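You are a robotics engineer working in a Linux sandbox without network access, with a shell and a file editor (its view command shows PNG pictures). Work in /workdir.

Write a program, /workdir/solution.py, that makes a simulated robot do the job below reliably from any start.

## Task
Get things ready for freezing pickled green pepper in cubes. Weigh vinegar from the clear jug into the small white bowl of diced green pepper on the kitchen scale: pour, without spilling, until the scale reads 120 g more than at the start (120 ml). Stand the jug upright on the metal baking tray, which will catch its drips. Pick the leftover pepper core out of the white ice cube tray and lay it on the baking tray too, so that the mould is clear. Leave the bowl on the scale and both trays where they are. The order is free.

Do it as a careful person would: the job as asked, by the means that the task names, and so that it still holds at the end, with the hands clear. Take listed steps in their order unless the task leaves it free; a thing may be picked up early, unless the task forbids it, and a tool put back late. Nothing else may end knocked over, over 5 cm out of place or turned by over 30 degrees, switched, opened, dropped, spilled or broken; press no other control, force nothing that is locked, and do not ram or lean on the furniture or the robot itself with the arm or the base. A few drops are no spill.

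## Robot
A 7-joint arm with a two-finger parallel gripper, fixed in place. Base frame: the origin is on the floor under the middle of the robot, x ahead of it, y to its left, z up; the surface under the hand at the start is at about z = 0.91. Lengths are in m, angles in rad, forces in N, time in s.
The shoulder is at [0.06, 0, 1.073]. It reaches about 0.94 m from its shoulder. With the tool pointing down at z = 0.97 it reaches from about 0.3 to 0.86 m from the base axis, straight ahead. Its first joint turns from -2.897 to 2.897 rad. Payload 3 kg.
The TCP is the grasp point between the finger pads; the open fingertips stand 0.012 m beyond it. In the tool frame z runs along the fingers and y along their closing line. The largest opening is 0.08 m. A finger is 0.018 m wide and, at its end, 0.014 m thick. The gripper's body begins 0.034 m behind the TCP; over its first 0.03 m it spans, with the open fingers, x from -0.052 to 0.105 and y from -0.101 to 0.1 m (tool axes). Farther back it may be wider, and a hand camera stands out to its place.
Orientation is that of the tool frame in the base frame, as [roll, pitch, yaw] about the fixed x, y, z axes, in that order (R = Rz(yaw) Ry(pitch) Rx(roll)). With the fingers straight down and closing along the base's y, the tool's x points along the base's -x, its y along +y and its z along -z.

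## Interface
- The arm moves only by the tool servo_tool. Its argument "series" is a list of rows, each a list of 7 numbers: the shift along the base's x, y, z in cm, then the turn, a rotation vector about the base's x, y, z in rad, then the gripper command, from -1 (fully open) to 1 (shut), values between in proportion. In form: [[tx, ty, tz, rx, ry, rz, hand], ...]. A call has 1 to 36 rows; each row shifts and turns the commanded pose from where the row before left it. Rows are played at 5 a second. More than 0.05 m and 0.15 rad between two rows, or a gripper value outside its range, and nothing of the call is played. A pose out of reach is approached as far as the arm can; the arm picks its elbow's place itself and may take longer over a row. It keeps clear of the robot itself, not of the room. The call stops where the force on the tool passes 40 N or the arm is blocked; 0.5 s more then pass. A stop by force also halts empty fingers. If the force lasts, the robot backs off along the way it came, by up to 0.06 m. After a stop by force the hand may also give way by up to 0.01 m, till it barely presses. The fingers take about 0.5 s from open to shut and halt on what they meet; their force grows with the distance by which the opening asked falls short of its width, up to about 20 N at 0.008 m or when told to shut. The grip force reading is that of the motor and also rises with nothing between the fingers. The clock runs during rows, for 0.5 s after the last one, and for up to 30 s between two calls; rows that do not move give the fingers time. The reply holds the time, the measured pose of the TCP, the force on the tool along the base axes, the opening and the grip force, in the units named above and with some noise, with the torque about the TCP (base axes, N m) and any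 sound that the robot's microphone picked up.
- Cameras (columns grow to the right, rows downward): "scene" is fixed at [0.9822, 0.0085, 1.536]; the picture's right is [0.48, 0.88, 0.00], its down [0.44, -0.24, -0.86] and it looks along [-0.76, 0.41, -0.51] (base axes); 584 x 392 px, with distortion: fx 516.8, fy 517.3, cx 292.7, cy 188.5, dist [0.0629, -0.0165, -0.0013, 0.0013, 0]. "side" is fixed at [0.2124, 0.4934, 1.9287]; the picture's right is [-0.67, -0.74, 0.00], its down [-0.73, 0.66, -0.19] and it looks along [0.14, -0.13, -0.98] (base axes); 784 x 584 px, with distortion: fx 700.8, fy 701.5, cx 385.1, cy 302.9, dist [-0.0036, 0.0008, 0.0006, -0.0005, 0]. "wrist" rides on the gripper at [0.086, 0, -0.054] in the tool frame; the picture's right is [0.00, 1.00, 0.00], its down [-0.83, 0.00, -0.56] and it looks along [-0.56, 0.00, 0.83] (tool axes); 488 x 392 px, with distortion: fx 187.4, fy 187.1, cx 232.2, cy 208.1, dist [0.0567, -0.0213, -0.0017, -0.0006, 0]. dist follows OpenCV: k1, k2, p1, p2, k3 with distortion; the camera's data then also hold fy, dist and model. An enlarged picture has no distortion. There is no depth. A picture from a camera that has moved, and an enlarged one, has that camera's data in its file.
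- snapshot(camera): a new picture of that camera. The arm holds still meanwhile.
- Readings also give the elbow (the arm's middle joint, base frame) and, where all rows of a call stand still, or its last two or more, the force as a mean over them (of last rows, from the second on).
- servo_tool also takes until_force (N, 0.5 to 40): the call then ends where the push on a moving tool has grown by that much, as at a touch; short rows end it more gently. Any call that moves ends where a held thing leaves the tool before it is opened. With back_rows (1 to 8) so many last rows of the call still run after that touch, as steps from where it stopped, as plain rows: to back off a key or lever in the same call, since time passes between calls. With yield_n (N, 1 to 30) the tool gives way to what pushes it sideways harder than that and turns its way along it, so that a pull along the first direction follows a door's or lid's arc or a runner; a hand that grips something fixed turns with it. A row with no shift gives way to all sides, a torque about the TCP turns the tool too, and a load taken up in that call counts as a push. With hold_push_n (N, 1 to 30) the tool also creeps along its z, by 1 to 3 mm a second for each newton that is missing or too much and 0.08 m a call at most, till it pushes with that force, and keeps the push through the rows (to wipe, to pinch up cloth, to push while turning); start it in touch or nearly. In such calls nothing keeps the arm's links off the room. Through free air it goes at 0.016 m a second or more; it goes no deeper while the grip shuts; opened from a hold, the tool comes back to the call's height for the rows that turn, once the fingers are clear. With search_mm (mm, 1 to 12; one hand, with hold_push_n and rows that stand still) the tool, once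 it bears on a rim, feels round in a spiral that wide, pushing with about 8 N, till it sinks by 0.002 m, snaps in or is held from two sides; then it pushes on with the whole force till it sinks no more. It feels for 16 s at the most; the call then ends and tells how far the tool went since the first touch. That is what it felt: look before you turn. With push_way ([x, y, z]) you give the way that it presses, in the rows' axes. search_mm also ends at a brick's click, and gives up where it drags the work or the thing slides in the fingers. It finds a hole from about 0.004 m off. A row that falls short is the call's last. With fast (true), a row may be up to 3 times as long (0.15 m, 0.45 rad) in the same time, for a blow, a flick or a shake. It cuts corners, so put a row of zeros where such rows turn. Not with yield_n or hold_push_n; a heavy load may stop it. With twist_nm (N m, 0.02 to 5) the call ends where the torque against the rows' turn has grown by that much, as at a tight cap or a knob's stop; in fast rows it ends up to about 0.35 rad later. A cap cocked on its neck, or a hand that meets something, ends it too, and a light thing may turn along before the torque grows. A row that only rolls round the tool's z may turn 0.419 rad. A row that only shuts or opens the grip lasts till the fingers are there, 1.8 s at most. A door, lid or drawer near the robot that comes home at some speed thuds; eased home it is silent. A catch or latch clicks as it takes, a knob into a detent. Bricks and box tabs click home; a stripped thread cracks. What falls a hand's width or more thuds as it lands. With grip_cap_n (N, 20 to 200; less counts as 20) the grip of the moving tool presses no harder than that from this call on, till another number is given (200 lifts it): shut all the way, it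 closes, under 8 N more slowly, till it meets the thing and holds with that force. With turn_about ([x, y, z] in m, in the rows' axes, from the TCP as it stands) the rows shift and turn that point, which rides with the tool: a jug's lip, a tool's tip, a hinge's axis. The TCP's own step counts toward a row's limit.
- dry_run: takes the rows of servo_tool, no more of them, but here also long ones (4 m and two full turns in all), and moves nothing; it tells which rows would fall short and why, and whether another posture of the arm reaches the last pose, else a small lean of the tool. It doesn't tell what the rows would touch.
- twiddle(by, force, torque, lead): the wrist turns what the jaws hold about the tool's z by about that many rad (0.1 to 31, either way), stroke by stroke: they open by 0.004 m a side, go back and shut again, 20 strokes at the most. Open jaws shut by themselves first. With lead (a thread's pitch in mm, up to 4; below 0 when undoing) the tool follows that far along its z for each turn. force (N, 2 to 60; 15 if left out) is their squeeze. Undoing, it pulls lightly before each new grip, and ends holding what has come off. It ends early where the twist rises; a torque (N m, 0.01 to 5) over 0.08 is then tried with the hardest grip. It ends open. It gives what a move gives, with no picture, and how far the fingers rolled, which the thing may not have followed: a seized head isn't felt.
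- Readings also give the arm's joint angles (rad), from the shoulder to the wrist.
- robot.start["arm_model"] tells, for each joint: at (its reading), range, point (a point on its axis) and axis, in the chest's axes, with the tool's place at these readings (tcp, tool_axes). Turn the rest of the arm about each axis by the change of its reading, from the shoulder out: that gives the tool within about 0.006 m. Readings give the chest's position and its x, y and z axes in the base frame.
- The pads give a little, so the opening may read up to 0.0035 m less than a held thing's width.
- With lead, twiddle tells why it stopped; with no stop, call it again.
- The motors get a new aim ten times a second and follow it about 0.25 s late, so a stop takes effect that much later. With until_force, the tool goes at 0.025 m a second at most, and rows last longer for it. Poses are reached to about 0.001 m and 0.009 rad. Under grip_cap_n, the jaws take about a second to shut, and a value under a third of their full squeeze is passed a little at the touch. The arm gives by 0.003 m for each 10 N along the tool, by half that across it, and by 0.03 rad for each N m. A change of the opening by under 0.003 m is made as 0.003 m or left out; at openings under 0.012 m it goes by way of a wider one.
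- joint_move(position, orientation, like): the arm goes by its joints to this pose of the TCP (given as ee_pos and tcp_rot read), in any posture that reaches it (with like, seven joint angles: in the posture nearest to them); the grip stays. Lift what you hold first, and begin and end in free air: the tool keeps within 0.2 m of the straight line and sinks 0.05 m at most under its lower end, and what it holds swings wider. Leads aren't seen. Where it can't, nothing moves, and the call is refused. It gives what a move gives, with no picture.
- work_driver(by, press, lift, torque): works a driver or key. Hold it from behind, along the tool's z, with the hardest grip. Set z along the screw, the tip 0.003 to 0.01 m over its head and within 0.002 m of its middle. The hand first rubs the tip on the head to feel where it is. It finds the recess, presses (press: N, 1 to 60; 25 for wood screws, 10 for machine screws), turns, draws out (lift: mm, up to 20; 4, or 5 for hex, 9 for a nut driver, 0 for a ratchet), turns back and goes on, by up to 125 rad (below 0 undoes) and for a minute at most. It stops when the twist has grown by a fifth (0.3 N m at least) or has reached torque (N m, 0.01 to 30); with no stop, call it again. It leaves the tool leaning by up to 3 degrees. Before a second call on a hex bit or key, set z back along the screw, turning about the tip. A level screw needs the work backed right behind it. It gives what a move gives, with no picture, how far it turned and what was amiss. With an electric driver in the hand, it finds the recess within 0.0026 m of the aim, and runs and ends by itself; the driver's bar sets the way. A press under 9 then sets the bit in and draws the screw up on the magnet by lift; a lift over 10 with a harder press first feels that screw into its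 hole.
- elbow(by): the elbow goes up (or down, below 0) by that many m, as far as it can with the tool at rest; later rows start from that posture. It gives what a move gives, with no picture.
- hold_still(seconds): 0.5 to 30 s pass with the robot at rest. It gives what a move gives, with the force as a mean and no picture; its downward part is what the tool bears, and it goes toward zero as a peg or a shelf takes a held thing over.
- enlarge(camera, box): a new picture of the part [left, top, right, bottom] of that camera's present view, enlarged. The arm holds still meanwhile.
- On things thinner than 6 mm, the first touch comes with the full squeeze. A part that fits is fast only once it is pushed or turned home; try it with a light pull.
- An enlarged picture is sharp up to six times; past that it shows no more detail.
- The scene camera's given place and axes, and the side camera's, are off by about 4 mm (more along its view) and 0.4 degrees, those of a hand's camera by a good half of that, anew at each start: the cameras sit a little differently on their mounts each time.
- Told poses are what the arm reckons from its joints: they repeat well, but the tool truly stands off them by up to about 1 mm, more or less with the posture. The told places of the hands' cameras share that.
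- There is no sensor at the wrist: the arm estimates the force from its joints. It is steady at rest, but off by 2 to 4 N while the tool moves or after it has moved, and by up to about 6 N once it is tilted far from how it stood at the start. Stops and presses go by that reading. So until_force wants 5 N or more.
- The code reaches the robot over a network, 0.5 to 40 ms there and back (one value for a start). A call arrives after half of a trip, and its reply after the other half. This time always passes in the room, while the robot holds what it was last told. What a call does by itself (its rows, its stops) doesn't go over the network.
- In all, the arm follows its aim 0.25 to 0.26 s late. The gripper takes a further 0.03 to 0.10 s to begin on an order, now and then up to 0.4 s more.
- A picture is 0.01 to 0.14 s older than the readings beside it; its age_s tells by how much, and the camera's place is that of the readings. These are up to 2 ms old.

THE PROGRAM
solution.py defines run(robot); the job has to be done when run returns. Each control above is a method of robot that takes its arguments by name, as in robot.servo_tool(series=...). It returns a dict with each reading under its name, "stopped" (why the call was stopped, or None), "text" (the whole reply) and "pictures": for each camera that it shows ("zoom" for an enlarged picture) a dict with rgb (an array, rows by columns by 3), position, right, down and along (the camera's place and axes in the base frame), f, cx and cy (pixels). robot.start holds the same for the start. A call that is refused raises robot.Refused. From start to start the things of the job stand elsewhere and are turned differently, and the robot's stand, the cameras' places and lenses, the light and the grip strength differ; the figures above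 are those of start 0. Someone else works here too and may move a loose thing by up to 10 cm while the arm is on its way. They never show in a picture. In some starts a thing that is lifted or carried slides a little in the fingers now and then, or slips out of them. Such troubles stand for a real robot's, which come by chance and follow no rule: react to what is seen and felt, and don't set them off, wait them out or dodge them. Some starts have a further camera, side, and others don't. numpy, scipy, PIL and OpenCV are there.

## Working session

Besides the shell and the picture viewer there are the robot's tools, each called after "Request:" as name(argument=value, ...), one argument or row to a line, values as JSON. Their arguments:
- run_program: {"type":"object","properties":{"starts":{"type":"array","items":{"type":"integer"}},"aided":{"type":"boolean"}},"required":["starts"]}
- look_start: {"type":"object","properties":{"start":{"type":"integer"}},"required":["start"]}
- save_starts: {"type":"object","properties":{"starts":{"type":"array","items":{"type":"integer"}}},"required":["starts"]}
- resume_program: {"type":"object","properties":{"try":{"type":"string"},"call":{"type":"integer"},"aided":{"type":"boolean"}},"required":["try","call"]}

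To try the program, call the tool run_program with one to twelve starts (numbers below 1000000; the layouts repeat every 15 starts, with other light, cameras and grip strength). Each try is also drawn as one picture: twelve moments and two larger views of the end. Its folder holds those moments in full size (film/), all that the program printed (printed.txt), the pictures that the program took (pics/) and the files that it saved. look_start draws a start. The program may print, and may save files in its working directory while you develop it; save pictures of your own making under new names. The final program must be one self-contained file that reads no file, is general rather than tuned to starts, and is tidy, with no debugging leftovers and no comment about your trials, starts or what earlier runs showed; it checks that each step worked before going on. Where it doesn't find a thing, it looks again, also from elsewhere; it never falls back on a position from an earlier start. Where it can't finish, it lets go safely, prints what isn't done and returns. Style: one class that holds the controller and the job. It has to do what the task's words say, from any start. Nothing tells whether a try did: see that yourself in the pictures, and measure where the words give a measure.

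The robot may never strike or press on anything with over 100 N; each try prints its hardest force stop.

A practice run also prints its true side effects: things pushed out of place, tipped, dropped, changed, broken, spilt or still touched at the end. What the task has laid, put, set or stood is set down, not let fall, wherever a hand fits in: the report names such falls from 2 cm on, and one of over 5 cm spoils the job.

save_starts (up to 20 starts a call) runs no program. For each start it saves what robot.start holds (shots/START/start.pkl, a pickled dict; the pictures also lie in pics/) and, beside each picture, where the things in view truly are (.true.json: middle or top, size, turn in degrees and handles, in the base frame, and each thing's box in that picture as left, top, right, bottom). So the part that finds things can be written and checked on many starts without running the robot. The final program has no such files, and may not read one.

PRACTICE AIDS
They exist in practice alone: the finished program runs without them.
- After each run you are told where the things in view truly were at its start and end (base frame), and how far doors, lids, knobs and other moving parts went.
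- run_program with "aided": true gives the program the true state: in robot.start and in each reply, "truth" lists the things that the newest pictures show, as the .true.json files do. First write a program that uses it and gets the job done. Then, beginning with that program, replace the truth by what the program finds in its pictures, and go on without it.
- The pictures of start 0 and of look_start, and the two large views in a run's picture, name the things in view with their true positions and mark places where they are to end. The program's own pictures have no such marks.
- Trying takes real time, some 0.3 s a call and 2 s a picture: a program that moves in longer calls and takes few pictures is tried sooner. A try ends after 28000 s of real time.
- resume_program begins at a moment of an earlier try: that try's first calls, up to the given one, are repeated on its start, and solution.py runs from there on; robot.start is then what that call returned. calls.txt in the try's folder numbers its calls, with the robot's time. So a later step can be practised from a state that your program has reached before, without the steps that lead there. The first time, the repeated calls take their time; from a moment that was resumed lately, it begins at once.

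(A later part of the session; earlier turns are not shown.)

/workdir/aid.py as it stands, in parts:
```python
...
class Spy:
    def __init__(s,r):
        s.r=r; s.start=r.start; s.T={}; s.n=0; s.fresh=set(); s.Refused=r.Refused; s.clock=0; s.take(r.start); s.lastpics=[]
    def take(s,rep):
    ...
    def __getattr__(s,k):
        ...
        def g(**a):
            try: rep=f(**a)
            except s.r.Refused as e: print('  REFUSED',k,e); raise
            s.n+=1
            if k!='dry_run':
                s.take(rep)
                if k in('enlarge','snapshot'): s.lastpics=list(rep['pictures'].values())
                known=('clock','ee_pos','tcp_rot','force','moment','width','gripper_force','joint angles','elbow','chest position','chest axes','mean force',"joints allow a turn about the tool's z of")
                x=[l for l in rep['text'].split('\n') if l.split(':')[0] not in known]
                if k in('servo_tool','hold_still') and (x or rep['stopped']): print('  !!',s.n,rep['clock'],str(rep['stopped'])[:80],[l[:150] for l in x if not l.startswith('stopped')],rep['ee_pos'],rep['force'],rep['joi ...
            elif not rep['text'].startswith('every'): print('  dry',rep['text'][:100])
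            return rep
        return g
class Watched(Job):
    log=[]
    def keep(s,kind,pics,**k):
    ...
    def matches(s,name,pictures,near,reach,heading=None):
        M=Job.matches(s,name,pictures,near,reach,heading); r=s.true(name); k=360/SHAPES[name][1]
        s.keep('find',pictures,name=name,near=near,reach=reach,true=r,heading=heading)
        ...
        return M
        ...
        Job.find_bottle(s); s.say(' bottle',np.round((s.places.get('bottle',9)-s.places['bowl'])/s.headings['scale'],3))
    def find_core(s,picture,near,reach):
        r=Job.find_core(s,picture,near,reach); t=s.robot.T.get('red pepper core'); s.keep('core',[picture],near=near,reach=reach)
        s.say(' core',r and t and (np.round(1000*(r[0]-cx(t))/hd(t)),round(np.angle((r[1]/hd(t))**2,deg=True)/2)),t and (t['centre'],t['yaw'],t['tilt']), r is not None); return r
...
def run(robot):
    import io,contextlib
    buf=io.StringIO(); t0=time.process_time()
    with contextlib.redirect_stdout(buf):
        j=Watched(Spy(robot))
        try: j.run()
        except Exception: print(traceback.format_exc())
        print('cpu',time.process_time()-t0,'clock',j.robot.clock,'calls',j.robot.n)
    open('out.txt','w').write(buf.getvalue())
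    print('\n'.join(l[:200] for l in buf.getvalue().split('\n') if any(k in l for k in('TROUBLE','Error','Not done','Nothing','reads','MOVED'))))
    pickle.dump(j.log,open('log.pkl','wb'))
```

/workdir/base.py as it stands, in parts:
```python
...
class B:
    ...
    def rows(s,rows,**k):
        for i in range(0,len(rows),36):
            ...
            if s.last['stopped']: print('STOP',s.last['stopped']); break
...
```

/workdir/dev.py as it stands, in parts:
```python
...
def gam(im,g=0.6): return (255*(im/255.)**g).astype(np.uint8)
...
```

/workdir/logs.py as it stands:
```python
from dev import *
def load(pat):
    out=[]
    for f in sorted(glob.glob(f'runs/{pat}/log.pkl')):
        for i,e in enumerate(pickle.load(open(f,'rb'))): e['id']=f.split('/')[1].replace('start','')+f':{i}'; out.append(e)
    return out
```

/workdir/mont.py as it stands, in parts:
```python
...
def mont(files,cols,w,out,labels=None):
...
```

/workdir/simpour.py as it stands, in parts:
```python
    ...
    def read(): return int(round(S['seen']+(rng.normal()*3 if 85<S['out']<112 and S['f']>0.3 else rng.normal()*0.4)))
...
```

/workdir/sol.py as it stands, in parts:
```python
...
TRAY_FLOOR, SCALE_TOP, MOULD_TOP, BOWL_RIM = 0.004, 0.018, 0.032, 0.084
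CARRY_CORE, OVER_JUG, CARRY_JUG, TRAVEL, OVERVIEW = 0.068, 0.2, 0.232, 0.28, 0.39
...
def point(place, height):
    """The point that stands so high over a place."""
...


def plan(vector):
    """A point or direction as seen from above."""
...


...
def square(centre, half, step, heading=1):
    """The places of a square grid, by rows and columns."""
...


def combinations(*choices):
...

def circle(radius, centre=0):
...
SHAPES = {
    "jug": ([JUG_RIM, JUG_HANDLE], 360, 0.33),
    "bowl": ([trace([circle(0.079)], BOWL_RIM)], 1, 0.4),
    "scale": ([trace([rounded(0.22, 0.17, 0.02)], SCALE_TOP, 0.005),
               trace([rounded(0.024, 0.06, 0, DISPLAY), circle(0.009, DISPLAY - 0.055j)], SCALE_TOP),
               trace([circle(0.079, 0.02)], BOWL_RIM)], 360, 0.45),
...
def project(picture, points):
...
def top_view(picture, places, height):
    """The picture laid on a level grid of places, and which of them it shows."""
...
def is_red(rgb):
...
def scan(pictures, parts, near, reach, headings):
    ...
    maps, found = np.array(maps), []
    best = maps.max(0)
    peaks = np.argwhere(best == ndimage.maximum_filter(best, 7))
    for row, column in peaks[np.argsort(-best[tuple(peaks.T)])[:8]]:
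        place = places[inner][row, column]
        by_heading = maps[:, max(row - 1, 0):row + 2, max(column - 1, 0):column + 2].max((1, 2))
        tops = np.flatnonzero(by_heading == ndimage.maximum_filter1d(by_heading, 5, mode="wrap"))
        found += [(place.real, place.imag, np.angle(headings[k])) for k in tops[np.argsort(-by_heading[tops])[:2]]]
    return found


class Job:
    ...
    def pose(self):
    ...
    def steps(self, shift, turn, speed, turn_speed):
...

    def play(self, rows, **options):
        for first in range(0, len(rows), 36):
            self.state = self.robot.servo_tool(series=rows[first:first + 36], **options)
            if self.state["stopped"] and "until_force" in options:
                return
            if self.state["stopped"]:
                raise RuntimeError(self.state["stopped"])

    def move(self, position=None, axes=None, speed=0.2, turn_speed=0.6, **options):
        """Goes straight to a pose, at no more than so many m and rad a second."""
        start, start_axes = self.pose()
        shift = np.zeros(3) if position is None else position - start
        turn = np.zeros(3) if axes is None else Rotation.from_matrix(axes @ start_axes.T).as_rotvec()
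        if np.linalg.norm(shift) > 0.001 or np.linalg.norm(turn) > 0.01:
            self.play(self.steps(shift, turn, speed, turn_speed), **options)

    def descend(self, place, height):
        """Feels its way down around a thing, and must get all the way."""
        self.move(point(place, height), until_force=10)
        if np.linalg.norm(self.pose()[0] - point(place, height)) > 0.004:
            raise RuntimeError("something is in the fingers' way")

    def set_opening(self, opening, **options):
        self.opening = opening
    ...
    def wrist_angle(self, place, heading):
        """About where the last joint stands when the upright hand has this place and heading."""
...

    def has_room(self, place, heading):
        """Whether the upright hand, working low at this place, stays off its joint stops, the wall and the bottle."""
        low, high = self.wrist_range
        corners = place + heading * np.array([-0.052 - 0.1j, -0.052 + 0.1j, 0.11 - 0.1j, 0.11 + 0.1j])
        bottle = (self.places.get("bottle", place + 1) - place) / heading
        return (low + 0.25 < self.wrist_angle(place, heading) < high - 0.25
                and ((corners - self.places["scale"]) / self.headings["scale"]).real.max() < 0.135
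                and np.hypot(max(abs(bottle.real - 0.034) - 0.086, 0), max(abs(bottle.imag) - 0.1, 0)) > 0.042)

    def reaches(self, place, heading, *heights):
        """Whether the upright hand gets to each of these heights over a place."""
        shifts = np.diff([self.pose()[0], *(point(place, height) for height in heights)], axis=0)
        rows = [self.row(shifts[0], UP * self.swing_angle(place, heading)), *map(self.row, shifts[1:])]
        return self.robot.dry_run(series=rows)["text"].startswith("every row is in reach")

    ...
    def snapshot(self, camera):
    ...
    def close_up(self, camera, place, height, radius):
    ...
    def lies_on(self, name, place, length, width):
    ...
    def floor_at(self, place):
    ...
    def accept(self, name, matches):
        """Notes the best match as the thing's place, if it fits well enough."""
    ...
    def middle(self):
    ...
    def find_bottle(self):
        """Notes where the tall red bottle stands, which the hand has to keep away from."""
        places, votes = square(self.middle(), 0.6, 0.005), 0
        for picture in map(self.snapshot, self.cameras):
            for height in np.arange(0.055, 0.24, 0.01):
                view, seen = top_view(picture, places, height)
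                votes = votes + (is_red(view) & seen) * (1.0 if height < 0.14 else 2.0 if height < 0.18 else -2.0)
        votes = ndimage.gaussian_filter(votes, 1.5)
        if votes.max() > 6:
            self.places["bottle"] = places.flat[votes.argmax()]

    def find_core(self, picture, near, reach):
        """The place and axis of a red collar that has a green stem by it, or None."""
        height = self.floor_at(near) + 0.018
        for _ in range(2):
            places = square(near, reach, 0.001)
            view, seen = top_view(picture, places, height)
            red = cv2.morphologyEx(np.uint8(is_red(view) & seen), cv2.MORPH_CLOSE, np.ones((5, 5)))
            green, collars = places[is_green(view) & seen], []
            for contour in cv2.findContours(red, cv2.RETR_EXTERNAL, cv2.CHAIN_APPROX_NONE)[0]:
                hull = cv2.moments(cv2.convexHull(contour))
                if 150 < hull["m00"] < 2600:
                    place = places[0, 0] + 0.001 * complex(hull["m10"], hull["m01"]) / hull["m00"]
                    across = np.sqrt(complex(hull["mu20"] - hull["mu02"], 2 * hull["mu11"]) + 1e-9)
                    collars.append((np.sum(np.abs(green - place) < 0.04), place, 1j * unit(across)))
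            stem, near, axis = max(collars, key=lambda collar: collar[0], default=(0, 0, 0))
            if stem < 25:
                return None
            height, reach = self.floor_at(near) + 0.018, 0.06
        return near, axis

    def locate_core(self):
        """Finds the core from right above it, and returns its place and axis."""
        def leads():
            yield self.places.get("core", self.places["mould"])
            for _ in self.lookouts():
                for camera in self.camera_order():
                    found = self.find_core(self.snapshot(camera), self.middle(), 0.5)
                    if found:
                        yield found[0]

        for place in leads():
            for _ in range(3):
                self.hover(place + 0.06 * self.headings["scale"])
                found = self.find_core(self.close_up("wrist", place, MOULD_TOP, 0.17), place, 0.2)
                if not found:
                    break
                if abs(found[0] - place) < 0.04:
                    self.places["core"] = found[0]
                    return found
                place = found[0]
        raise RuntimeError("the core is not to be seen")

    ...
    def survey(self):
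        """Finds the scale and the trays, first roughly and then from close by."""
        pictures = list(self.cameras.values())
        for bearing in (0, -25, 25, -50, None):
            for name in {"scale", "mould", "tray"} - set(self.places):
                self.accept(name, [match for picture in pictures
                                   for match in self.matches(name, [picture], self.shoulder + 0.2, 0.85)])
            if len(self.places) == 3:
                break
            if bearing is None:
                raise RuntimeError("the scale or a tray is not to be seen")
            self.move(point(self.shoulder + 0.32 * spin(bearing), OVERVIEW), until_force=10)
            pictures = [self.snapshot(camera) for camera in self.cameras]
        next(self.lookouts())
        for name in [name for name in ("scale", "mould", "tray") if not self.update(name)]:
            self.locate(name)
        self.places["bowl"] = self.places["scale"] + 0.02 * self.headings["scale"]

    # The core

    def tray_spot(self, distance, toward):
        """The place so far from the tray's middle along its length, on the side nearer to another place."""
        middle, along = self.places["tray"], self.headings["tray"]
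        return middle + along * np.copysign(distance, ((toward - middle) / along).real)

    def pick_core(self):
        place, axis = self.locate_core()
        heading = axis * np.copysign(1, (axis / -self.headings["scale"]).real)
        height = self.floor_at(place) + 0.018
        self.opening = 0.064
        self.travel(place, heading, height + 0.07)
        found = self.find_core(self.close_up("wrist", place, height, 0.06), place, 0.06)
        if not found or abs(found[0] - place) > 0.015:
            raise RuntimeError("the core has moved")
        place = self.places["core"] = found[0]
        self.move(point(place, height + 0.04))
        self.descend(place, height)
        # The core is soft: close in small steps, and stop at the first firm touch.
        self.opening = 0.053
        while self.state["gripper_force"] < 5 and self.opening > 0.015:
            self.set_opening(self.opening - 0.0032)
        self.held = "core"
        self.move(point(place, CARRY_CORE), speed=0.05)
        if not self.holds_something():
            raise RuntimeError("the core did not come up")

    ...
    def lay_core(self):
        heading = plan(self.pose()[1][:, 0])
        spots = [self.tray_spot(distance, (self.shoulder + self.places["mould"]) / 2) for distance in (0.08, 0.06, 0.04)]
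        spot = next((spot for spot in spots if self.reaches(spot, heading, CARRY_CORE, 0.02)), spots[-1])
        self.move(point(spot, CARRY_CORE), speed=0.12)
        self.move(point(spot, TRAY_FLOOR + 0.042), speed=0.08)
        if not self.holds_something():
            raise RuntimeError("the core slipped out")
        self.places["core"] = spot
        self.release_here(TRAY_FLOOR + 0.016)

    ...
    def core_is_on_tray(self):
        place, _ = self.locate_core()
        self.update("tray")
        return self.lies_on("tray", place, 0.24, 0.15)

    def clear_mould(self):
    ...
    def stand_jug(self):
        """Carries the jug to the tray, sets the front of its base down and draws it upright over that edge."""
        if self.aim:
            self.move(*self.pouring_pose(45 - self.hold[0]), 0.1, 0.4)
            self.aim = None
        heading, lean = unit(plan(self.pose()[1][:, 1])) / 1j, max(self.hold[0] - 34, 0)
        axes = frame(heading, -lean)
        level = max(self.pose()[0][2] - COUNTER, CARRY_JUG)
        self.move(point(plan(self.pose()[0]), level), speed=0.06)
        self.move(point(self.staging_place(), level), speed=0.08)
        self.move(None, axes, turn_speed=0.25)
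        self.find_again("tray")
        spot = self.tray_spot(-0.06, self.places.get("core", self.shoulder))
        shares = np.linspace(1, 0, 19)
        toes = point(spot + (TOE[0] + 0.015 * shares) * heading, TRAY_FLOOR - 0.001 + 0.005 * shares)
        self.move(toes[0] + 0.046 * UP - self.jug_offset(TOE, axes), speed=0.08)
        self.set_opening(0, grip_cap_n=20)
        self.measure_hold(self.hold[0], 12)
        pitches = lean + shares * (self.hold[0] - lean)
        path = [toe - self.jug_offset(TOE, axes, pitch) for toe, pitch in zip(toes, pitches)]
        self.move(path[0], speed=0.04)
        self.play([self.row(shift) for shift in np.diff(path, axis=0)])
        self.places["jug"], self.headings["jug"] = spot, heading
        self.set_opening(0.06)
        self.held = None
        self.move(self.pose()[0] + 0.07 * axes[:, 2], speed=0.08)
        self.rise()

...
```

```bash
cd /workdir && python3 - <<'E'
s=open('sol.py').read()
def rep(a,b):
    global s
    assert s.count(a)==1,(s.count(a),a)
    s=s.replace(a,b)
def between(a,b,new):
    global s
    i=s.index(a); j=s.index(b,i); s=s[:i]+new+s[j:]
between('    def play(self','    def descend','''    def play(self, rows, **options):
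        """Plays rows of any number. Only a touch that was asked for may end them early."""
        target = self.pose()[0] + np.sum(rows, 0)[:3] / 100
        for first in range(0, len(rows), 36):
            self.state = self.robot.servo_tool(series=rows[first:first + 36], **options)
            if self.state["stopped"] and "until_force" in options:
                return
            if self.state["stopped"]:
                raise RuntimeError(self.state["stopped"])
        if not options and np.linalg.norm(self.pose()[0] - target) > 0.01:
            raise RuntimeError("the arm fell short")

    def move(self, position=None, axes=None, speed=0.2, turn_speed=0.6, **options):
        """Goes straight to a pose, at no more than so many m and rad a second, and keeps the elbow up."""
        start, start_axes = self.pose()
        shift = np.zeros(3) if position is None else position - start
        turn = np.zeros(3) if axes is None else Rotation.from_matrix(axes @ start_axes.T).as_rotvec()
        if np.linalg.norm(shift) > 0.001 or np.linalg.norm(turn) > 0.01:
            self.play(self.steps(shift, turn, speed, turn_speed), **options)
        if not options and abs(np.sin(self.state["joint angles"][1:3]).prod()) > 0.3:
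            self.state = self.robot.elbow(by=0.2)

''')
between('    def has_room','    def reaches','''    def gap_to(self, name, place, heading):
        """How far the body of the upright hand stays from the middle of a thing."""
        local = (self.places.get(name, self.shoulder + 9) - place) / heading
        return np.hypot(np.maximum(abs(local.real - 0.034) - 0.086, 0), np.maximum(abs(local.imag) - 0.1, 0))

    def has_room(self, place, heading):
        """Whether the upright hand, working low at this place, stays off its joint stops, the wall and the bottle."""
        low, high = self.wrist_range
        corners = place + heading * np.array([-0.052 - 0.1j, -0.052 + 0.1j, 0.11 - 0.1j, 0.11 + 0.1j])
        return (low + 0.25 < self.wrist_angle(place, heading) < high - 0.25
                and ((corners - self.places["scale"]) / self.headings["scale"]).real.max() < 0.135
                and self.gap_to("bottle", place, heading) > 0.042)

''')
between('        places, votes = square(self.middle(), 0.6','    def find_core','''        places, votes = square(self.middle(), 0.6, 0.005), 0
        for picture in (*self.cameras.values(), *map(self.snapshot, self.cameras)):
            for height in np.arange(-0.095, 0.24, 0.01):
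                view, seen = top_view(picture, places, height)
                weight = np.interp(height, (-0.05, 0, 0.1, 0.17, 0.19), (-1, 1, 1, 2, -2))
                votes = votes + weight * (is_red(view) & seen)
        votes = ndimage.gaussian_filter(votes, 2)
        if votes.max() > 10:
            self.places["bottle"] = places.flat[votes.argmax()]

''')
rep('''            height, reach = self.floor_at(near) + 0.018, 0.06
        return near, axis
''','''            height, reach = self.floor_at(near) + 0.018, 0.06
        self.places["core"] = near
        return near, axis
''')
rep('''                    self.places["core"] = found[0]
                    return found
''','''                    return found
''')
rep('''        place = self.places["core"] = found[0]
''','''        place = found[0]
''')
rep('''        self.places["bowl"] = self.places["scale"] + 0.02 * self.headings["scale"]
''','''        self.places["bowl"] = self.places["scale"] + 0.02 * self.headings["scale"]
        self.accept("jug", self.matches("jug", [self.snapshot("scene"), self.snapshot("wrist")], self.middle(), 0.45))
''')
between('    def tray_spot','    def pick_core','''    def core_spot(self, heading):
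        """A place at an end of the tray, not so near the shoulder that the elbow must swing out, nor near the jug."""
        x, y = combinations(np.linspace(-0.085, 0.085, 18), np.linspace(-0.03, 0.03, 7)).T
        spots = self.places["tray"] + self.headings["tray"] * (x + 1j * y)
        cramped = np.maximum(0.335 - abs(spots - self.shoulder), 0)
        crowded = np.maximum(0.11 - self.gap_to("jug", spots, heading), 0)
        awkward = 0.3 * abs(y) - abs(x) + 0.02 * abs(spots - self.places["mould"])
        return spots[np.argmin(20 * cramped + 5 * crowded + awkward)]

    def jug_spot(self):
        """The place on the tray at the other end from the core."""
        spots = self.places["tray"] + self.headings["tray"] * np.array([-0.06, 0.06])
        return spots[np.argmax(abs(spots - self.places.get("core", self.shoulder)))]

''')
between('        heading = plan(self.pose()[1][:, 0])\n        spots = [self.tray_spot','        self.move(point(spot, CARRY_CORE)','''        spot = self.core_spot(plan(self.pose()[1][:, 0]))
''')
rep('''        return self.lies_on("tray", place, 0.24, 0.15)
''','''        return self.lies_on("tray", place, 0.24, 0.15) and abs(place - self.jug_spot()) > 0.1
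''')
rep('''        spot = self.tray_spot(-0.06, self.places.get("core", self.shoulder))
''','''        self.find_core(self.close_up("wrist", self.places["tray"], TRAY_FLOOR, 0.17), self.places["tray"], 0.17)
        spot = self.jug_spot()
''')
open('sol.py','w').write(s)
s=open('aid.py').read()
rep('''                x=[l for l in rep['text'].split('\\n') if l.split(':')[0] not in known]
''','''                x=[l for l in rep['text'].split('\\n') if l.split(':')[0] not in known and not l.startswith(('hardest press','stops so far'))]
                if k in('servo_tool','elbow'):
                    q=np.array(rep['joint angles']); s.qs.append(q)
                    if k=='elbow' or abs(np.sin(q[1:3]).prod())>0.3: print('  ELBOW',k,s.n,q.tolist(),rep['ee_pos'])
                    if any('lean' in l or 'thud' in l or 'out of reach' in l for l in x): print('  ALARM',s.n,x)
''')
rep("s.lastpics=[]","s.lastpics=[]; s.qs=[]")
rep("'calls',j.robot.n)","'calls',j.robot.n,'qmin',np.min(j.robot.qs,0).round(2).tolist(),'qmax',np.max(j.robot.qs,0).round(2).tolist())")
rep("'MOVED')","'MOVED','ELBOW','ALARM')")
open('aid.py','w').write(s)
E
cat sol.py aid.py > solution.py; python3 -c "import solution"
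```

```text
(no output)
```

Request:
run_program(
  starts=[9,10,11,1],
  aided=true,
)

```text
start 9: the program ran to its end; ended at 139 s after 157 calls; force stops 0; side effects: none; picture: runs/021_start9/film.png
truly, at the start (base frame, m): measuring jug middle [0.317, -0.564, 0.982], turned 47.0 degrees; small white bowl middle [0.601, -0.403, 0.961], turned 45.0 degrees; tray top [0.164, -0.301, 0.914], turned 60.0 degrees; red pepper core middle [0.438, -0.129, 0.958], turned 130.0 degrees; ice cube tray middle [0.431, -0.149, 0.926], turned 135.0 degrees; kitchen scale tare button middle [0.487, -0.367, 0.929], slid to -0.0 (shut 0.0, open 0.002); green pepper chunk middle [0.588, -0.375, 0.935], turned 121.0 degrees; green pepper chunk middle [0.57, -0.401, 0.935], turned 176.0 degrees; baking tray middle [0.164, -0.301, 0.919], turned 60.0 degrees; kitchen scale middle [0.587, -0.389, 0.919], turned -135.0 degrees; green pepper chunk middle [0.617, -0.378, 0.935], turned 62.0 degrees; green pepper chunk middle [0.584, -0.428, 0.935], turned -127.0 degrees
truly, at the end (base frame, m): measuring jug middle [0.173, -0.256, 0.986], turned -146.0 degrees; small white bowl middle [0.601, -0.403, 0.961], turned 45.0 degrees; tray top [0.164, -0.301, 0.914], turned 60.0 degrees; red pepper core middle [0.123, -0.376, 0.931], turned 129.0 degrees; baking tray middle [0.164, -0.301, 0.919], turned 60.0 degrees; ice cube tray middle [0.431, -0.149, 0.926], turned 135.0 degrees; kitchen scale tare button middle [0.487, -0.367, 0.929], slid to -0.0 (shut 0.0, open 0.002)
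truly, parts that move: kitchen scale tare button slides from 0 (shut) to 2 (open) mm: -0 at the start, -0 to -0 on the way, -0 at the end; freezer door turns from 0 (shut) to 112 (open) degrees: 0 at the start, 0 to 0 on the way, 0 at the end; dish soap flip lid turns from 0 (shut) to 150 (open) degrees: -0 at the start, -0 to -0 on the way, -0 at the end; tap spout turns from 0 (shut) to 60 (open) degrees: 0 at the start, 0 to 0 on the way, 0 at the end
The scale reads 119 g more than at the start.

start 10: the program ran to its end; ended at 436 s after 438 calls; force stops 0; side effects: none; picture: runs/021_start10/film.png
truly, at the start (base frame, m): measuring jug middle [0.688, -0.112, 0.982], turned 5.0 degrees; small white bowl middle [0.732, 0.11, 0.961], turned 90.0 degrees; tray top [0.398, -0.179, 0.914], turned -10.0 degrees; red pepper core middle [0.423, 0.188, 0.958], turned 175.0 degrees; baking tray middle [0.398, -0.179, 0.919], turned -10.0 degrees; kitchen scale tare button middle [0.626, 0.055, 0.929], slid to -0.0 (shut 0.0, open 0.002); dish soap flip lid middle [0.812, -0.25, 1.129], turned to -0.0 degrees (shut 0.0, open 150.0); ice cube tray middle [0.432, 0.17, 0.926], turned -180.0 degrees
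truly, at the end (base frame, m): measuring jug middle [0.327, -0.188, 0.986], turned -100.0 degrees; small white bowl middle [0.732, 0.11, 0.961], turned 90.0 degrees; tray top [0.398, -0.179, 0.914], turned -10.0 degrees; red pepper core middle [0.478, -0.194, 0.931], turned 174.0 degrees; baking tray middle [0.398, -0.179, 0.919], turned -10.0 degrees; kitchen scale tare button middle [0.626, 0.055, 0.929], slid to -0.0 (shut 0.0, open 0.002); ice cube tray middle [0.432, 0.17, 0.926], turned -180.0 degrees; dish soap flip lid middle [0.812, -0.25, 1.129], turned to -0.0 degrees (shut 0.0, open 150.0); top sink unit drawer middle [0.526, 0.03, 0.788], slid to 0.0 (shut 0.0, open 0.475)
truly, parts that move: kitchen scale tare button slides from 0 (shut) to 2 (open) mm: -0 at the start, -0 to -0 on the way, -0 at the end; dish soap flip lid turns from 0 (shut) to 150 (open) degrees: -0 at the start, -0 to -0 on the way, -0 at the end; top sink unit drawer slides from 0 (shut) to 475 (open) mm: 0 at the start, 0 to 0 on the way, 0 at the end; second sink unit drawer slides from 0 (shut) to 475 (open) mm: 0 at the start, 0 to 0 on the way, 0 at the end; tap spout turns from 0 (shut) to 60 (open) degrees: 0 at the start, 0 to 0 on the way, 0 at the end; tap lever turns from 0 (shut) to 40 (open) degrees: -0 at the start, -0 to -0 on the way, -0 at the end
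[72 88s] TROUBLE RuntimeError('stopped in row 9: the held thing left the tool; the commanded pose is now the measured one') play ['weigh_vinegar', 'f', 'lift_jug', 'move', 'play']
  ELBOW servo_tool 211 [0.122, -0.888, -0.466, 2.433, -0.363, 1.541, -0.183] [0.3294, -0.1734, 1.1896]
  ELBOW servo_tool 212 [0.122, -0.883, -0.471, 2.428, -0.353, 1.545, -0.178] [0.3295, -0.1736, 1.1896]
  ELBOW elbow 213 [-0.3, -0.777, -0.194, 2.442, -0.131, 1.471, -0.424] [0.3296, -0.1734, 1.1897]
  ALARM 213 ['out of reach, approached as far as the arm can: row 1']
[235 216s] TROUBLE RuntimeError('the jug stands off the tray') weigh_vinegar ['weigh_vinegar']
  ELBOW servo_tool 252 [-0.546, 0.51, -0.686, 1.161, 0.321, 1.578, 0.942] [0.423, -0.5754, 1.19]
  ELBOW servo_tool 253 [-0.536, 0.501, -0.689, 1.175, 0.309, 1.564, 0.944] [0.4219, -0.5752, 1.1897]
  ELBOW elbow 254 [-0.7, 0.459, -0.442, 1.168, 0.187, 1.555, 1.007] [0.4214, -0.576, 1.1911]
  ALARM 254 ['out of reach, approached as far as the arm can: row 1']
[256 237s] TROUBLE RuntimeError('the jug has moved') come_to_jug ['weigh_vinegar', 'f', 'grip_jug', 'come_to_jug']
[302 284s] TROUBLE RuntimeError('the jug is not to be seen') locate ['weigh_vinegar', 'f', 'jug_is_on_tray', 'locate']
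The scale reads 120 g more than at the start.

start 11: the program ran to its end; ended at 137 s after 155 calls; force stops 0; side effects: none; picture: runs/021_start11/film.png
truly, at the start (base frame, m): measuring jug middle [0.634, -0.084, 0.982], turned 110.0 degrees; small white bowl middle [0.703, 0.16, 0.961], turned 90.0 degrees; tray top [0.384, -0.082, 0.914], turned 109.0 degrees; red pepper core middle [0.394, 0.238, 0.958], turned 175.0 degrees; ice cube tray middle [0.403, 0.22, 0.926], turned -180.0 degrees; kitchen scale tare button middle [0.597, 0.105, 0.929], slid to -0.0 (shut 0.0, open 0.002); green pepper chunk middle [0.674, 0.171, 0.935], turned 166.0 degrees; green pepper chunk middle [0.68, 0.139, 0.935], turned -139.0 degrees; green pepper chunk middle [0.697, 0.189, 0.935], turned 107.0 degrees; kitchen scale middle [0.683, 0.16, 0.919], turned -90.0 degrees; green pepper chunk middle [0.709, 0.13, 0.935], turned -82.0 degrees; baking tray middle [0.384, -0.082, 0.919], turned 109.0 degrees; green pepper chunk middle [0.733, 0.151, 0.935], turned -22.0 degrees
truly, at the end (base frame, m): measuring jug middle [0.361, -0.041, 0.986], turned -96.0 degrees; small white bowl middle [0.703, 0.16, 0.961], turned 90.0 degrees; tray top [0.384, -0.082, 0.914], turned 109.0 degrees; red pepper core middle [0.415, -0.162, 0.931], turned 173.0 degrees; baking tray middle [0.384, -0.082, 0.919], turned 109.0 degrees; ice cube tray middle [0.403, 0.22, 0.926], turned -180.0 degrees; kitchen scale tare button middle [0.597, 0.105, 0.929], slid to -0.0 (shut 0.0, open 0.002); green pepper chunk middle [0.682, 0.145, 0.935], turned -141.0 degrees; top sink unit drawer middle [0.526, 0.08, 0.788], slid to 0.0 (shut 0.0, open 0.475); green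 pepper chunk middle [0.671, 0.174, 0.935], turned 168.0 degrees
truly, parts that move: kitchen scale tare button slides from 0 (shut) to 2 (open) mm: -0 at the start, -0 to -0 on the way, -0 at the end; dish soap flip lid turns from 0 (shut) to 150 (open) degrees: -0 at the start, -0 to -0 on the way, -0 at the end; tap spout turns from 0 (shut) to 60 (open) degrees: 0 at the start, 0 to 0 on the way, 0 at the end; top sink unit drawer slides from 0 (shut) to 475 (open) mm: 0 at the start, 0 to 0 on the way, 0 at the end
The scale reads 119 g more than at the start.

start 1: the program ran to its end; ended at 139 s after 165 calls; force stops 0; side effects: none; picture: runs/021_start1/film.png
truly, at the start (base frame, m): measuring jug middle [0.552, 0.332, 0.982], turned -43.0 degrees; small white bowl middle [0.421, 0.577, 0.961], turned 135.0 degrees; tray top [0.356, 0.222, 0.914], turned -32.0 degrees; red pepper core middle [0.147, 0.414, 0.958], turned -140.0 degrees; ice cube tray middle [0.167, 0.407, 0.926], turned -135.0 degrees; kitchen scale tare button middle [0.385, 0.463, 0.929], slid to -0.0 (shut 0.0, open 0.002); green pepper chunk middle [0.393, 0.564, 0.935], turned -149.0 degrees; green pepper chunk middle [0.42, 0.546, 0.935], turned -94.0 degrees; green pepper chunk middle [0.396, 0.593, 0.935], turned 152.0 degrees; kitchen scale middle [0.407, 0.563, 0.919], turned -45.0 degrees; green pepper chunk middle [0.447, 0.56, 0.935], turned -37.0 degrees; green pepper chunk middle [0.449, 0.592, 0.935], turned 23.0 degrees; baking tray middle [0.356, 0.222, 0.919], turned -32.0 degrees
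truly, at the end (base frame, m): measuring jug middle [0.417, 0.175, 0.986], turned -51.0 degrees; small white bowl middle [0.421, 0.577, 0.961], turned 135.0 degrees; tray top [0.356, 0.222, 0.914], turned -32.0 degrees; red pepper core middle [0.284, 0.269, 0.931], turned -142.0 degrees; baking tray middle [0.356, 0.222, 0.919], turned -32.0 degrees; kitchen scale tare button middle [0.385, 0.463, 0.929], slid to -0.0 (shut 0.0, open 0.002); dish soap flip lid middle [0.732, 0.379, 1.129], turned to -0.0 degrees (shut 0.0, open 150.0); ice cube tray middle [0.167, 0.408, 0.926], turned -135.0 degrees; dish soap middle [0.733, 0.379, 1.016], turned -45.0 degrees
truly, parts that move: kitchen scale tare button slides from 0 (shut) to 2 (open) mm: -0 at the start, -0 to -0 on the way, -0 at the end; dish soap flip lid turns from 0 (shut) to 150 (open) degrees: -0 at the start, -0 to -0 on the way, -0 at the end; tap spout turns from 0 (shut) to 60 (open) degrees: 0 at the start, 0 to 0 on the way, 0 at the end
The scale reads 122 g more than at the start.
```

```bash
cd /workdir && cat > show.sh <<'E'
#!/bin/bash
sed "s/np.complex128//g; s/; the commanded pose is now the measured one//" runs/$1/out.txt | grep -v '^$' | cut -c1-${2:-210}
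E
chmod +x show.sh; ./show.sh 021_start10 | sed -n '/grip_jug/,$p' | head -130
```

```text
[38 44s] grip_jug p [0.6042, 0.1097, 1.1901] w 0.0801 g 0.1 F [-1.5, -0.9, -0.2]
[41 46s]  match jug 0.45 [(0.3, 13, 139), (0.29, 13, 151), (0.2, 323, 107)]
[44 50s]  match jug 0.12 [(0.67, 4, -1), (0.3, 5, -115), (0.16, 52, -132)]
[47 50s]  bottle (0.085-0.351j)
[47 50s] turn_jug p [0.6607, -0.1115, 1.1899] w 0.0801 g 0.2 F [-1.2, -0.3, 0.0]
[53 57s]  match jug 0.012 [(0.4, 2, 2)]
[64 75s]  match jug 0.12 [(0.69, 1, 1), (0.28, 1, -111), (0.16, 55, -77)]
[68 80s]  match jug 0.012 [(0.35, 2, 1)]
[71 86s] lift_jug p [0.6254, -0.1924, 1.0262] w 0.0221 g 16.4 F [0.4, 1.0, 0.2]
  !! 72 88.5 stopped in row 9: the held thing left the tool; the commanded pose is now the me [] [0.6358, -0.1697, 1.0615] [-2.1, -0.7, 0.6] [-0.075, 0.169, -0.225, 1.881, 0.044, 1.096, 1.707]
[72 88s] TROUBLE RuntimeError('stopped in row 9: the held thing left the tool') play ['weigh_vinegar', 'f', 'lift_jug', 'move', 'play']
[72 88s] let_go p [0.6358, -0.1697, 1.0615] w 0.0101 g 0.0 F [-2.1, -0.7, 0.6]
[77 95s]  match scale 0.12 [(0.63, 5, 0), (0.33, 33, -180), (0.24, 32, -143)]
[77 95s] settle p [0.6063, 0.1094, 1.1904] w 0.0801 g 0.0 F [0.9, 0.0, -0.1]
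35.0:69 35.0:69 
[81 98s] grip_jug p [0.6064, 0.1092, 1.1905] w 0.0801 g 0.0 F [0.8, 0.1, -0.2]
[84 100s]  match jug 0.12 [(0.68, 1, 1), (0.32, 3, -110), (0.17, 64, -120)]
[87 100s]  bottle (0.086-0.351j)
[92 107s]  match jug 0.012 [(0.36, 1, -1)]
[95 113s] lift_jug p [0.6216, -0.194, 1.0257] w 0.0221 g 17.0 F [-0.7, -0.2, -0.3]
[102 126s]  hold True exp 67.0 got [69.7, 4.1, -1.1, 0.8] true [69.0, 1.8, -4.7, -0.9] w 0.0218
[103 127s] come_to_bowl p [0.5729, -0.117, 1.1423] w 0.0218 g 28.1 F [-0.6, 0.7, -5.2]
[104 127s]  match bowl 0.12 [(0.66, 1, 0), (0.16, 28, 0), (0.11, 59, 0)]
[107 131s]  hold True exp 69.7 got [70.2, 3.6, -2.3, 0.5] true [69.8, 2.9, -4.0, -0.2] w 0.0218
[108 131s]  match bowl 0.12 [(0.58, 2, 0), (0.15, 45, 0), (0.13, 47, 0)]
[109 133s] pour_portion p [0.6845, -0.032, 1.1638] w 0.0218 g 27.9 F [-0.3, 0.1, -5.6]
52.0:69 54.0:69 56.0:69 58.0:69 60.0:69 62.0:72 63.0:85 63.3:97 [126 139s]  hold True exp 70.2 got [69.9, 3.5, -3.0, 0.5] true [69.6, 2.0, -4.6, -1.2] w 0.0218
63.1:106 63.2:114 63.3:120 63.5:124 63.9:127 64.5:133 65.0:139 65.5:146 [143 146s]  hold True exp 69.9 got [69.8, 3.8, -3.4, 0.9] true [70.0, 2.7, -3.9, -0.7] w 0.0218
65.8:155 66.0:160 66.2:165 
[150 149s] settle p [0.684, -0.0075, 1.1759] w 0.0218 g 27.8 F [0.2, 0.3, -3.0]
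61.2:171 61.2:170 61.2:171 61.2:171 [159 154s]  hold True exp 69.8 got [70.2, 4.5, -2.3, 1.6] true [69.9, 2.3, -4.2, -1.0] w 0.0218
[160 154s] pour_portion p [0.6845, 0.0023, 1.1771] w 0.0218 g 27.8 F [-1.4, -0.6, -3.2]
65.9:180 65.7:182 65.5:184 65.3:184 65.3:184 65.4:184 65.5:184 65.7:184 65.8:184 66.0:184 66.2:185 66.3:185 66.4:186 66.5:187 66.6:188 
[191 167s] settle p [0.6844, -0.0071, 1.1748] w 0.0218 g 28.6 F [-0.1, -0.1, -4.6]
61.6:189 61.6:189 
[195 169s] stand_jug p [0.6845, -0.0071, 1.1745] w 0.0218 g 27.8 F [-0.5, -0.1, -4.1]
[199 175s]  match tray 0.12 [(0.48, 1, -1), (0.22, 29, 0), (0.19, 61, -90)]
[200 175s]  match tray 0.12 [(0.85, 10, -1), (0.33, 42, 0), (0.25, 67, -1)]
[201 175s]  core None ([0.478, -0.194, 0.931], 174.0, 1) False
[204 180s]  hold True exp 70.2 got [70.4, 3.9, -1.1, 0.9] true [70.5, 3.1, -4.8, -0.7] w 0.0218
[210 192s] jug_is_on_tray p [0.3047, -0.3113, 1.1901] w 0.0598 g 0.0 F [-0.7, -0.5, -0.5]
  ELBOW servo_tool 211 [0.122, -0.888, -0.466, 2.433, -0.363, 1.541, -0.183] [0.3294, -0.1734, 1.1896]
  ELBOW servo_tool 212 [0.122, -0.883, -0.471, 2.428, -0.353, 1.545, -0.178] [0.3295, -0.1736, 1.1896]
  ELBOW elbow 213 [-0.3, -0.777, -0.194, 2.442, -0.131, 1.471, -0.424] [0.3296, -0.1734, 1.1897]
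  ALARM 213 ['out of reach, approached as far as the arm can: row 1']
[214 198s]  match jug 0.12 [(0.31, 4, -138), (0.27, 4, 89), (0.2, 124, 49)]
[218 200s]  match jug 0.45 [(0.35, 2, -2), (0.19, 311, -72), (0.19, 2, -100)]
[220 202s]  match jug 0.12 [(0.22, 0, -118), (0.18, 117, 56), (0.17, 118, 67)]
[223 206s]  match jug 0.12 [(0.2, 256, -35), (0.17, 371, -34), (0.16, 258, -123)]
[225 208s]  match jug 0.12 [(0.29, 352, 172), (0.27, 143, -133), (0.25, 347, 19)]
[229 211s]  match jug 0.45 [(0.2, 321, 35), (0.19, 316, -105), (0.19, 298, 150)]
[231 213s]  match jug 0.12 [(0.19, 244, 151), (0.16, 244, -122), (0.16, 359, 55)]
[234 216s]  match jug 0.12 [(0.38, 353, 17), (0.3, 354, -171), (0.21, 332, -155)]
[235 216s]  match tray 0.12 [(0.26, 58, 90), (0.25, 30, -2), (0.25, 30, -1)]
[235 216s] TROUBLE RuntimeError('the jug stands off the tray') weigh_vinegar ['weigh_vinegar']
[235 216s] let_go p [0.574, -0.3435, 1.1895] w 0.0798 g 0.1 F [0.4, -0.6, 1.2]
[238 220s]  match scale 0.12 [(0.61, 5, 0), (0.32, 33, 179), (0.23, 32, -143)]
[238 220s] settle p [0.6065, 0.1103, 1.1898] w 0.0798 g 0.0 F [-1.8, 0.2, 0.3]
61.8:189 61.8:189 
[242 223s] jug_is_on_tray p [0.6064, 0.1102, 1.1897] w 0.0798 g 0.0 F [-1.1, 0.3, -0.5]
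[244 226s]  match jug 0.12 [(0.41, 393, -167), (0.33, 393, -134), (0.18, 400, 6)]
[245 226s]  match tray 0.12 [(0.21, 76, -2), (0.21, 37, -3), (0.2, 102, 0)]
[245 226s] grip_jug p [0.5356, -0.462, 1.1896] w 0.0798 g 0.1 F [0.0, 0.7, -0.2]
[247 228s]  match jug 0.12 [(0.34, 411, -21), (0.28, 410, -122), (0.16, 512, -85)]
[250 228s]  bottle (0.078-0.348j)
  ELBOW servo_tool 252 [-0.546, 0.51, -0.686, 1.161, 0.321, 1.578, 0.942] [0.423, -0.5754, 1.19]
  ELBOW servo_tool 253 [-0.536, 0.501, -0.689, 1.175, 0.309, 1.564, 0.944] [0.4219, -0.5752, 1.1897]
  ELBOW elbow 254 [-0.7, 0.459, -0.442, 1.168, 0.187, 1.555, 1.007] [0.4214, -0.576, 1.1911]
  ALARM 254 ['out of reach, approached as far as the arm can: row 1']
[256 237s]  match jug 0.012 [(0.14, 413, -19), (0.13, 426, -34)]
[256 237s] TROUBLE RuntimeError('the jug has moved') come_to_jug ['weigh_vinegar', 'f', 'grip_jug', 'come_to_jug']
[256 237s] let_go p [0.4555, -0.6289, 1.1099] w 0.052 g 0.1 F [-0.2, 0.4, 0.2]
[261 244s]  match scale 0.12 [(0.63, 5, 0), (0.34, 34, 179), (0.22, 24, -96)]
[261 244s] settle p [0.6065, 0.1091, 1.19] w 0.0798 g 0.0 F [-0.3, -0.8, -0.7]
61.8:189 61.8:189 
[265 246s] jug_is_on_tray p [0.6065, 0.1091, 1.19] w 0.0798 g 0.0 F [-0.4, -0.8, -1.0]
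[268 252s]  match jug 0.12 [(0.3, 414, -26), (0.26, 415, -119), (0.16, 476, 109)]
[271 256s]  match jug 0.45 [(0.36, 1, -2), (0.21, 205, 31), (0.2, 313, -71)]
[273 258s]  match jug 0.12 [(0.31, 1, -135), (0.24, 4, 84), (0.2, 120, 64)]
[275 260s]  match jug 0.12 [(0.26, 113, -54), (0.24, 113, -127), (0.2, 238, 56)]
[278 263s]  match jug 0.12 [(0.2, 258, -34), (0.17, 258, -122), (0.15, 376, 50)]
[280 265s]  match jug 0.12 [(0.23, 3, -118), (0.19, 118, 67), (0.19, 121, 138)]
[284 270s]  match jug 0.45 [(0.21, 381, 26), (0.19, 343, 54), (0.19, 343, 24)]
[286 272s]  match jug 0.12 [(0.13, 333, 125), (0.13, 399, 168), (0.13, 393, -12)]
[288 274s]  match jug 0.12 [(0.18, 242, -123), (0.16, 242, 152), (0.15, 379, -125)]
[291 275s]  match jug 0.45 [(0.24, 327, 46), (0.24, 235, 61), (0.21, 231, -45)]
[294 278s]  match jug 0.12 [(0.19, 336, 68), (0.19, 338, -77), (0.19, 211, -151)]
[296 279s]  match jug 0.12 [(0.21, 91, 49), (0.2, 210, -153), (0.17, 114, -125)]
[299 282s]  match jug 0.45 [(0.37, 338, 31), (0.33, 248, -51), (0.28, 222, -72)]
[302 284s]  match jug 0.45 [(0.25, 314, -90), (0.24, 214, -41), (0.23, 220, -45)]
[302 284s] TROUBLE RuntimeError('the jug is not to be seen') locate ['weigh_vinegar', 'f', 'jug_is_on_tray', 'locate']
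[302 284s] let_go p [0.3778, 0.0774, 1.2997] w 0.0798 g 0.0 F [-0.3, 0.0, -0.2]
[305 288s]  match scale 0.12 [(0.62, 4, 0), (0.31, 35, -179), (0.29, 35, 176)]
[305 288s] settle p [0.607, 0.1089, 1.1906] w 0.0798 g 0.1 F [-0.7, -0.3, 0.3]
61.8:189 61.8:189 
[309 290s] jug_is_on_tray p [0.6065, 0.1087, 1.1901] w 0.0798 g 0.0 F [-0.4, 0.7, 0.0]
[312 295s]  match jug 0.12 [(0.34, 413, -41), (0.32, 415, -25), (0.15, 477, 110)]
[313 295s]  match tray 0.12 [(0.28, 56, 90), (0.26, 47, 90), (0.25, 36, 0)]
[313 295s] grip_jug p [0.4877, -0.5283, 1.189] w 0.0798 g 0.1 F [0.7, -0.8, 0.2]
[315 296s]  match jug 0.12 [(0.31, 417, -31), (0.24, 416, 65), (0.2, 424, 144)]
[318 300s]  match jug 0.45 [(0.37, 2, -2), (0.2, 271, 170), (0.2, 4, -95)]
[320 302s]  match jug 0.12 [(0.27, 4, -135), (0.23, 5, 90), (0.17, 31, 138)]
[323 305s]  match jug 0.12 [(0.31, 351, 171), (0.28, 143, -133), (0.26, 347, 18)]
[325 308s]  match jug 0.12 [(0.24, 118, 67), (0.23, 1, -120), (0.23, 1, -120)]
[328 312s]  match jug 0.12 [(0.21, 259, -33), (0.17, 259, -121), (0.13, 368, 57)]
[332 315s]  match jug 0.45 [(0.24, 339, 45), (0.23, 340, 23), (0.18, 319, 112)]
[334 317s]  match jug 0.12 [(0.18, 249, -31), (0.16, 367, 58), (0.16, 250, -126)]
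[338 320s]  match jug 0.45 [(0.25, 321, 50), (0.24, 232, 62), (0.2, 10, -80)]
[341 324s]  match jug 0.12 [(0.18, 334, 68), (0.17, 125, -126), (0.16, 298, -80)]
[344 327s]  match jug 0.12 [(0.2, 372, -79), (0.19, 372, -74), (0.19, 299, 109)]
[348 330s]  match jug 0.45 [(0.36, 2, -68), (0.33, 345, 30), (0.28, 250, -49)]
[351 334s]  match jug 0.12 [(0.2, 329, -83), (0.19, 333, -77), (0.19, 331, 69)]
[354 336s]  match jug 0.12 [(0.17, 251, 104), (0.14, 255, -137), (0.13, 255, -80)]
[357 338s]  match jug 0.45 [(0.27, 215, -64), (0.23, 213, -53), (0.21, 113, 42)]
[359 341s]  match jug 0.12 [(0.44, 3, 1), (0.29, 3, 20), (0.2, 47, -130)]
[362 341s]  bottle (0.076-0.353j)
[367 349s]  match jug 0.012 [(0.36, 1, 0)]
[370 354s] lift_jug p [0.3109, -0.2672, 1.0304] w 0.0221 g 17.4 F [0.0, 0.3, 0.5]
[377 370s]  hold True exp 67.0 got [55.6, 1.1, 0.4, 0.8] true [56.0, 0.2, -2.2, -0.3] w 0.0221
[379 372s]  hold True exp 67.6 got [72.3, 0.4, -0.4, 1.1] true [72.7, -0.1, -2.9, -0.8] w 0.0221
[380 373s] stand_jug p [0.5775, -0.1171, 1.1426] w 0.0218 g 28.3 F [-0.5, -0.8, -4.2]
[382 374s]  match tray 0.12 [(0.48, 0, -1), (0.22, 63, -90), (0.18, 88, -1)]
[383 374s]  match tray 0.12 [(0.85, 10, -1), (0.32, 41, 0), (0.26, 70, 1)]
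[384 374s]  core None ([0.478, -0.194, 0.931], 174.0, 1) False
[387 379s]  hold True exp 72.3 got [78.3, -0.5, -1.5, 0.8] true [78.2, -2.3, -3.8, -0.4] w 0.0218
[393 391s] jug_is_on_tray p [0.306, -0.3109, 1.1894] w 0.0598 g 0.1 F [-0.2, -1.2, -0.4]
[395 394s]  match jug 0.12 [(0.3, 3, -135), (0.23, 4, 89), (0.2, 121, 63)]
[398 397s]  match jug 0.45 [(0.36, 2, -1), (0.21, 2, -102), (0.19, 211, 30)]
[400 400s]  match jug 0.12 [(0.25, 3, -117), (0.25, 2, -118), (0.23, 1, -134)]
[402 402s]  match jug 0.12 [(0.24, 114, -131), (0.19, 119, -26), (0.18, 281, -148)]
```

View /workdir/runs/021_start10/film.png

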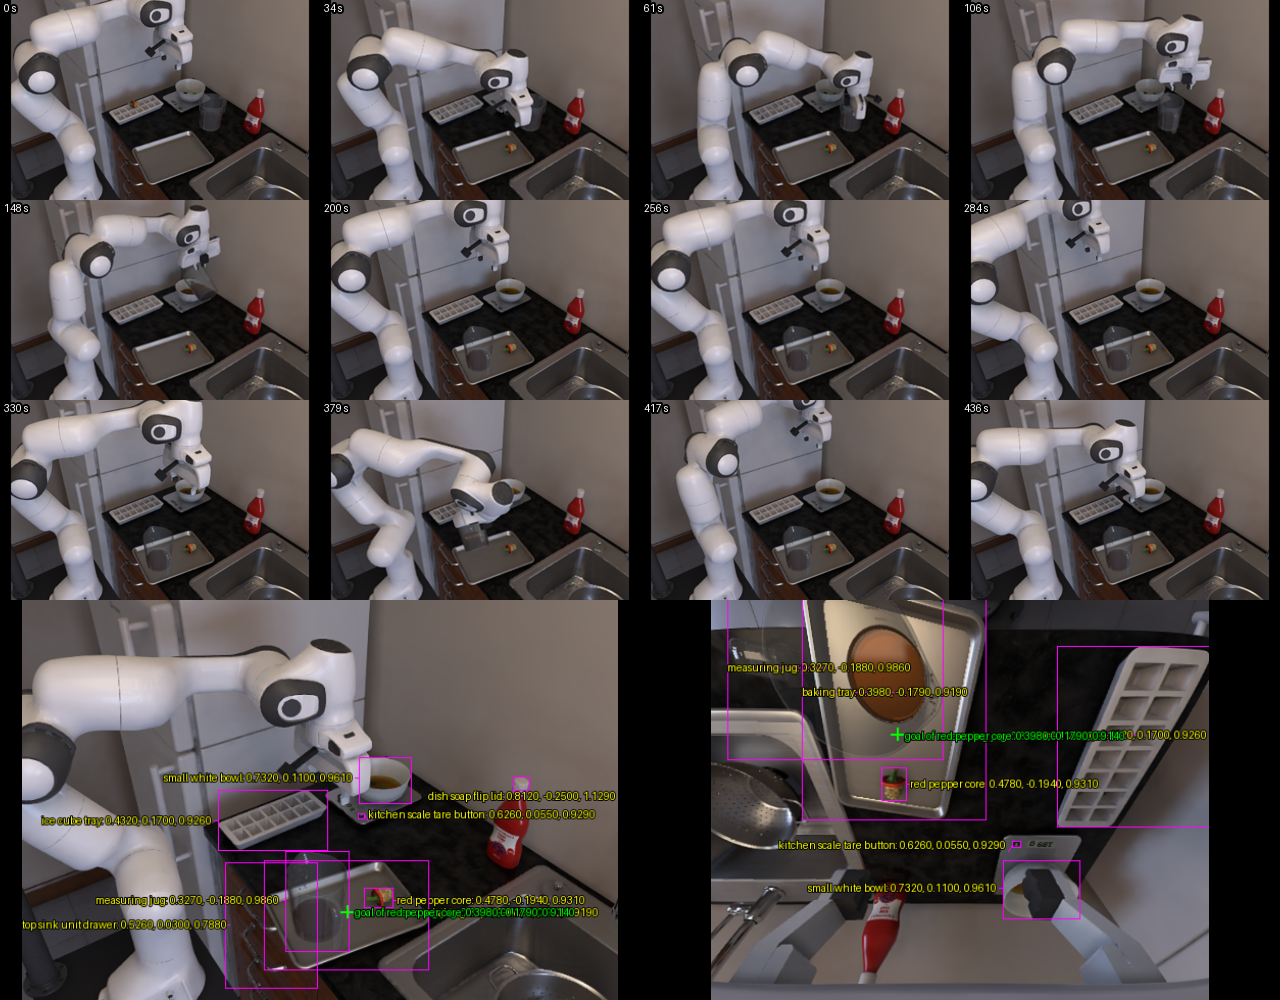

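```bash
cd /workdir && cat > t_view.py <<'E'
from logs import *
from sol import *
import sys
def draw(e,k=0):
    p=e['pics'][k]; im=gam(p['rgb'],0.8)[...,::-1].copy()
    if e['kind']=='find' and e['true'] and e['name']=='jug':
        c,d=e['true']; o=np.hstack(SHAPES['jug'][0])[0]; z=e['T']['measuring jug']['centre'][2]-0.982
        for q in project(p,point(c+plan(o)*d,o[:,2]+z))[::3]: cv2.circle(im,tuple(int(x) for x in q),1,(0,255,0),-1)
    f=f"v/{e['id'].split(':')[0]}_{e['n']}.png"; cv2.imwrite(f,im); return f
if __name__=='__main__':
    ns=[int(x) for x in sys.argv[2].split(',')]
    fs=[draw(e,-1) for e in load(sys.argv[1]) if e['n'] in ns]
    os.system(f'python3 mont.py v/m.png {sys.argv[3] if len(sys.argv)>3 else 4} 480 '+' '.join(fs))
E
python3 t_view.py 021_start10 44,53,68,199,201,214,220,234,244,359,367,395
```

```text
(no output)
```

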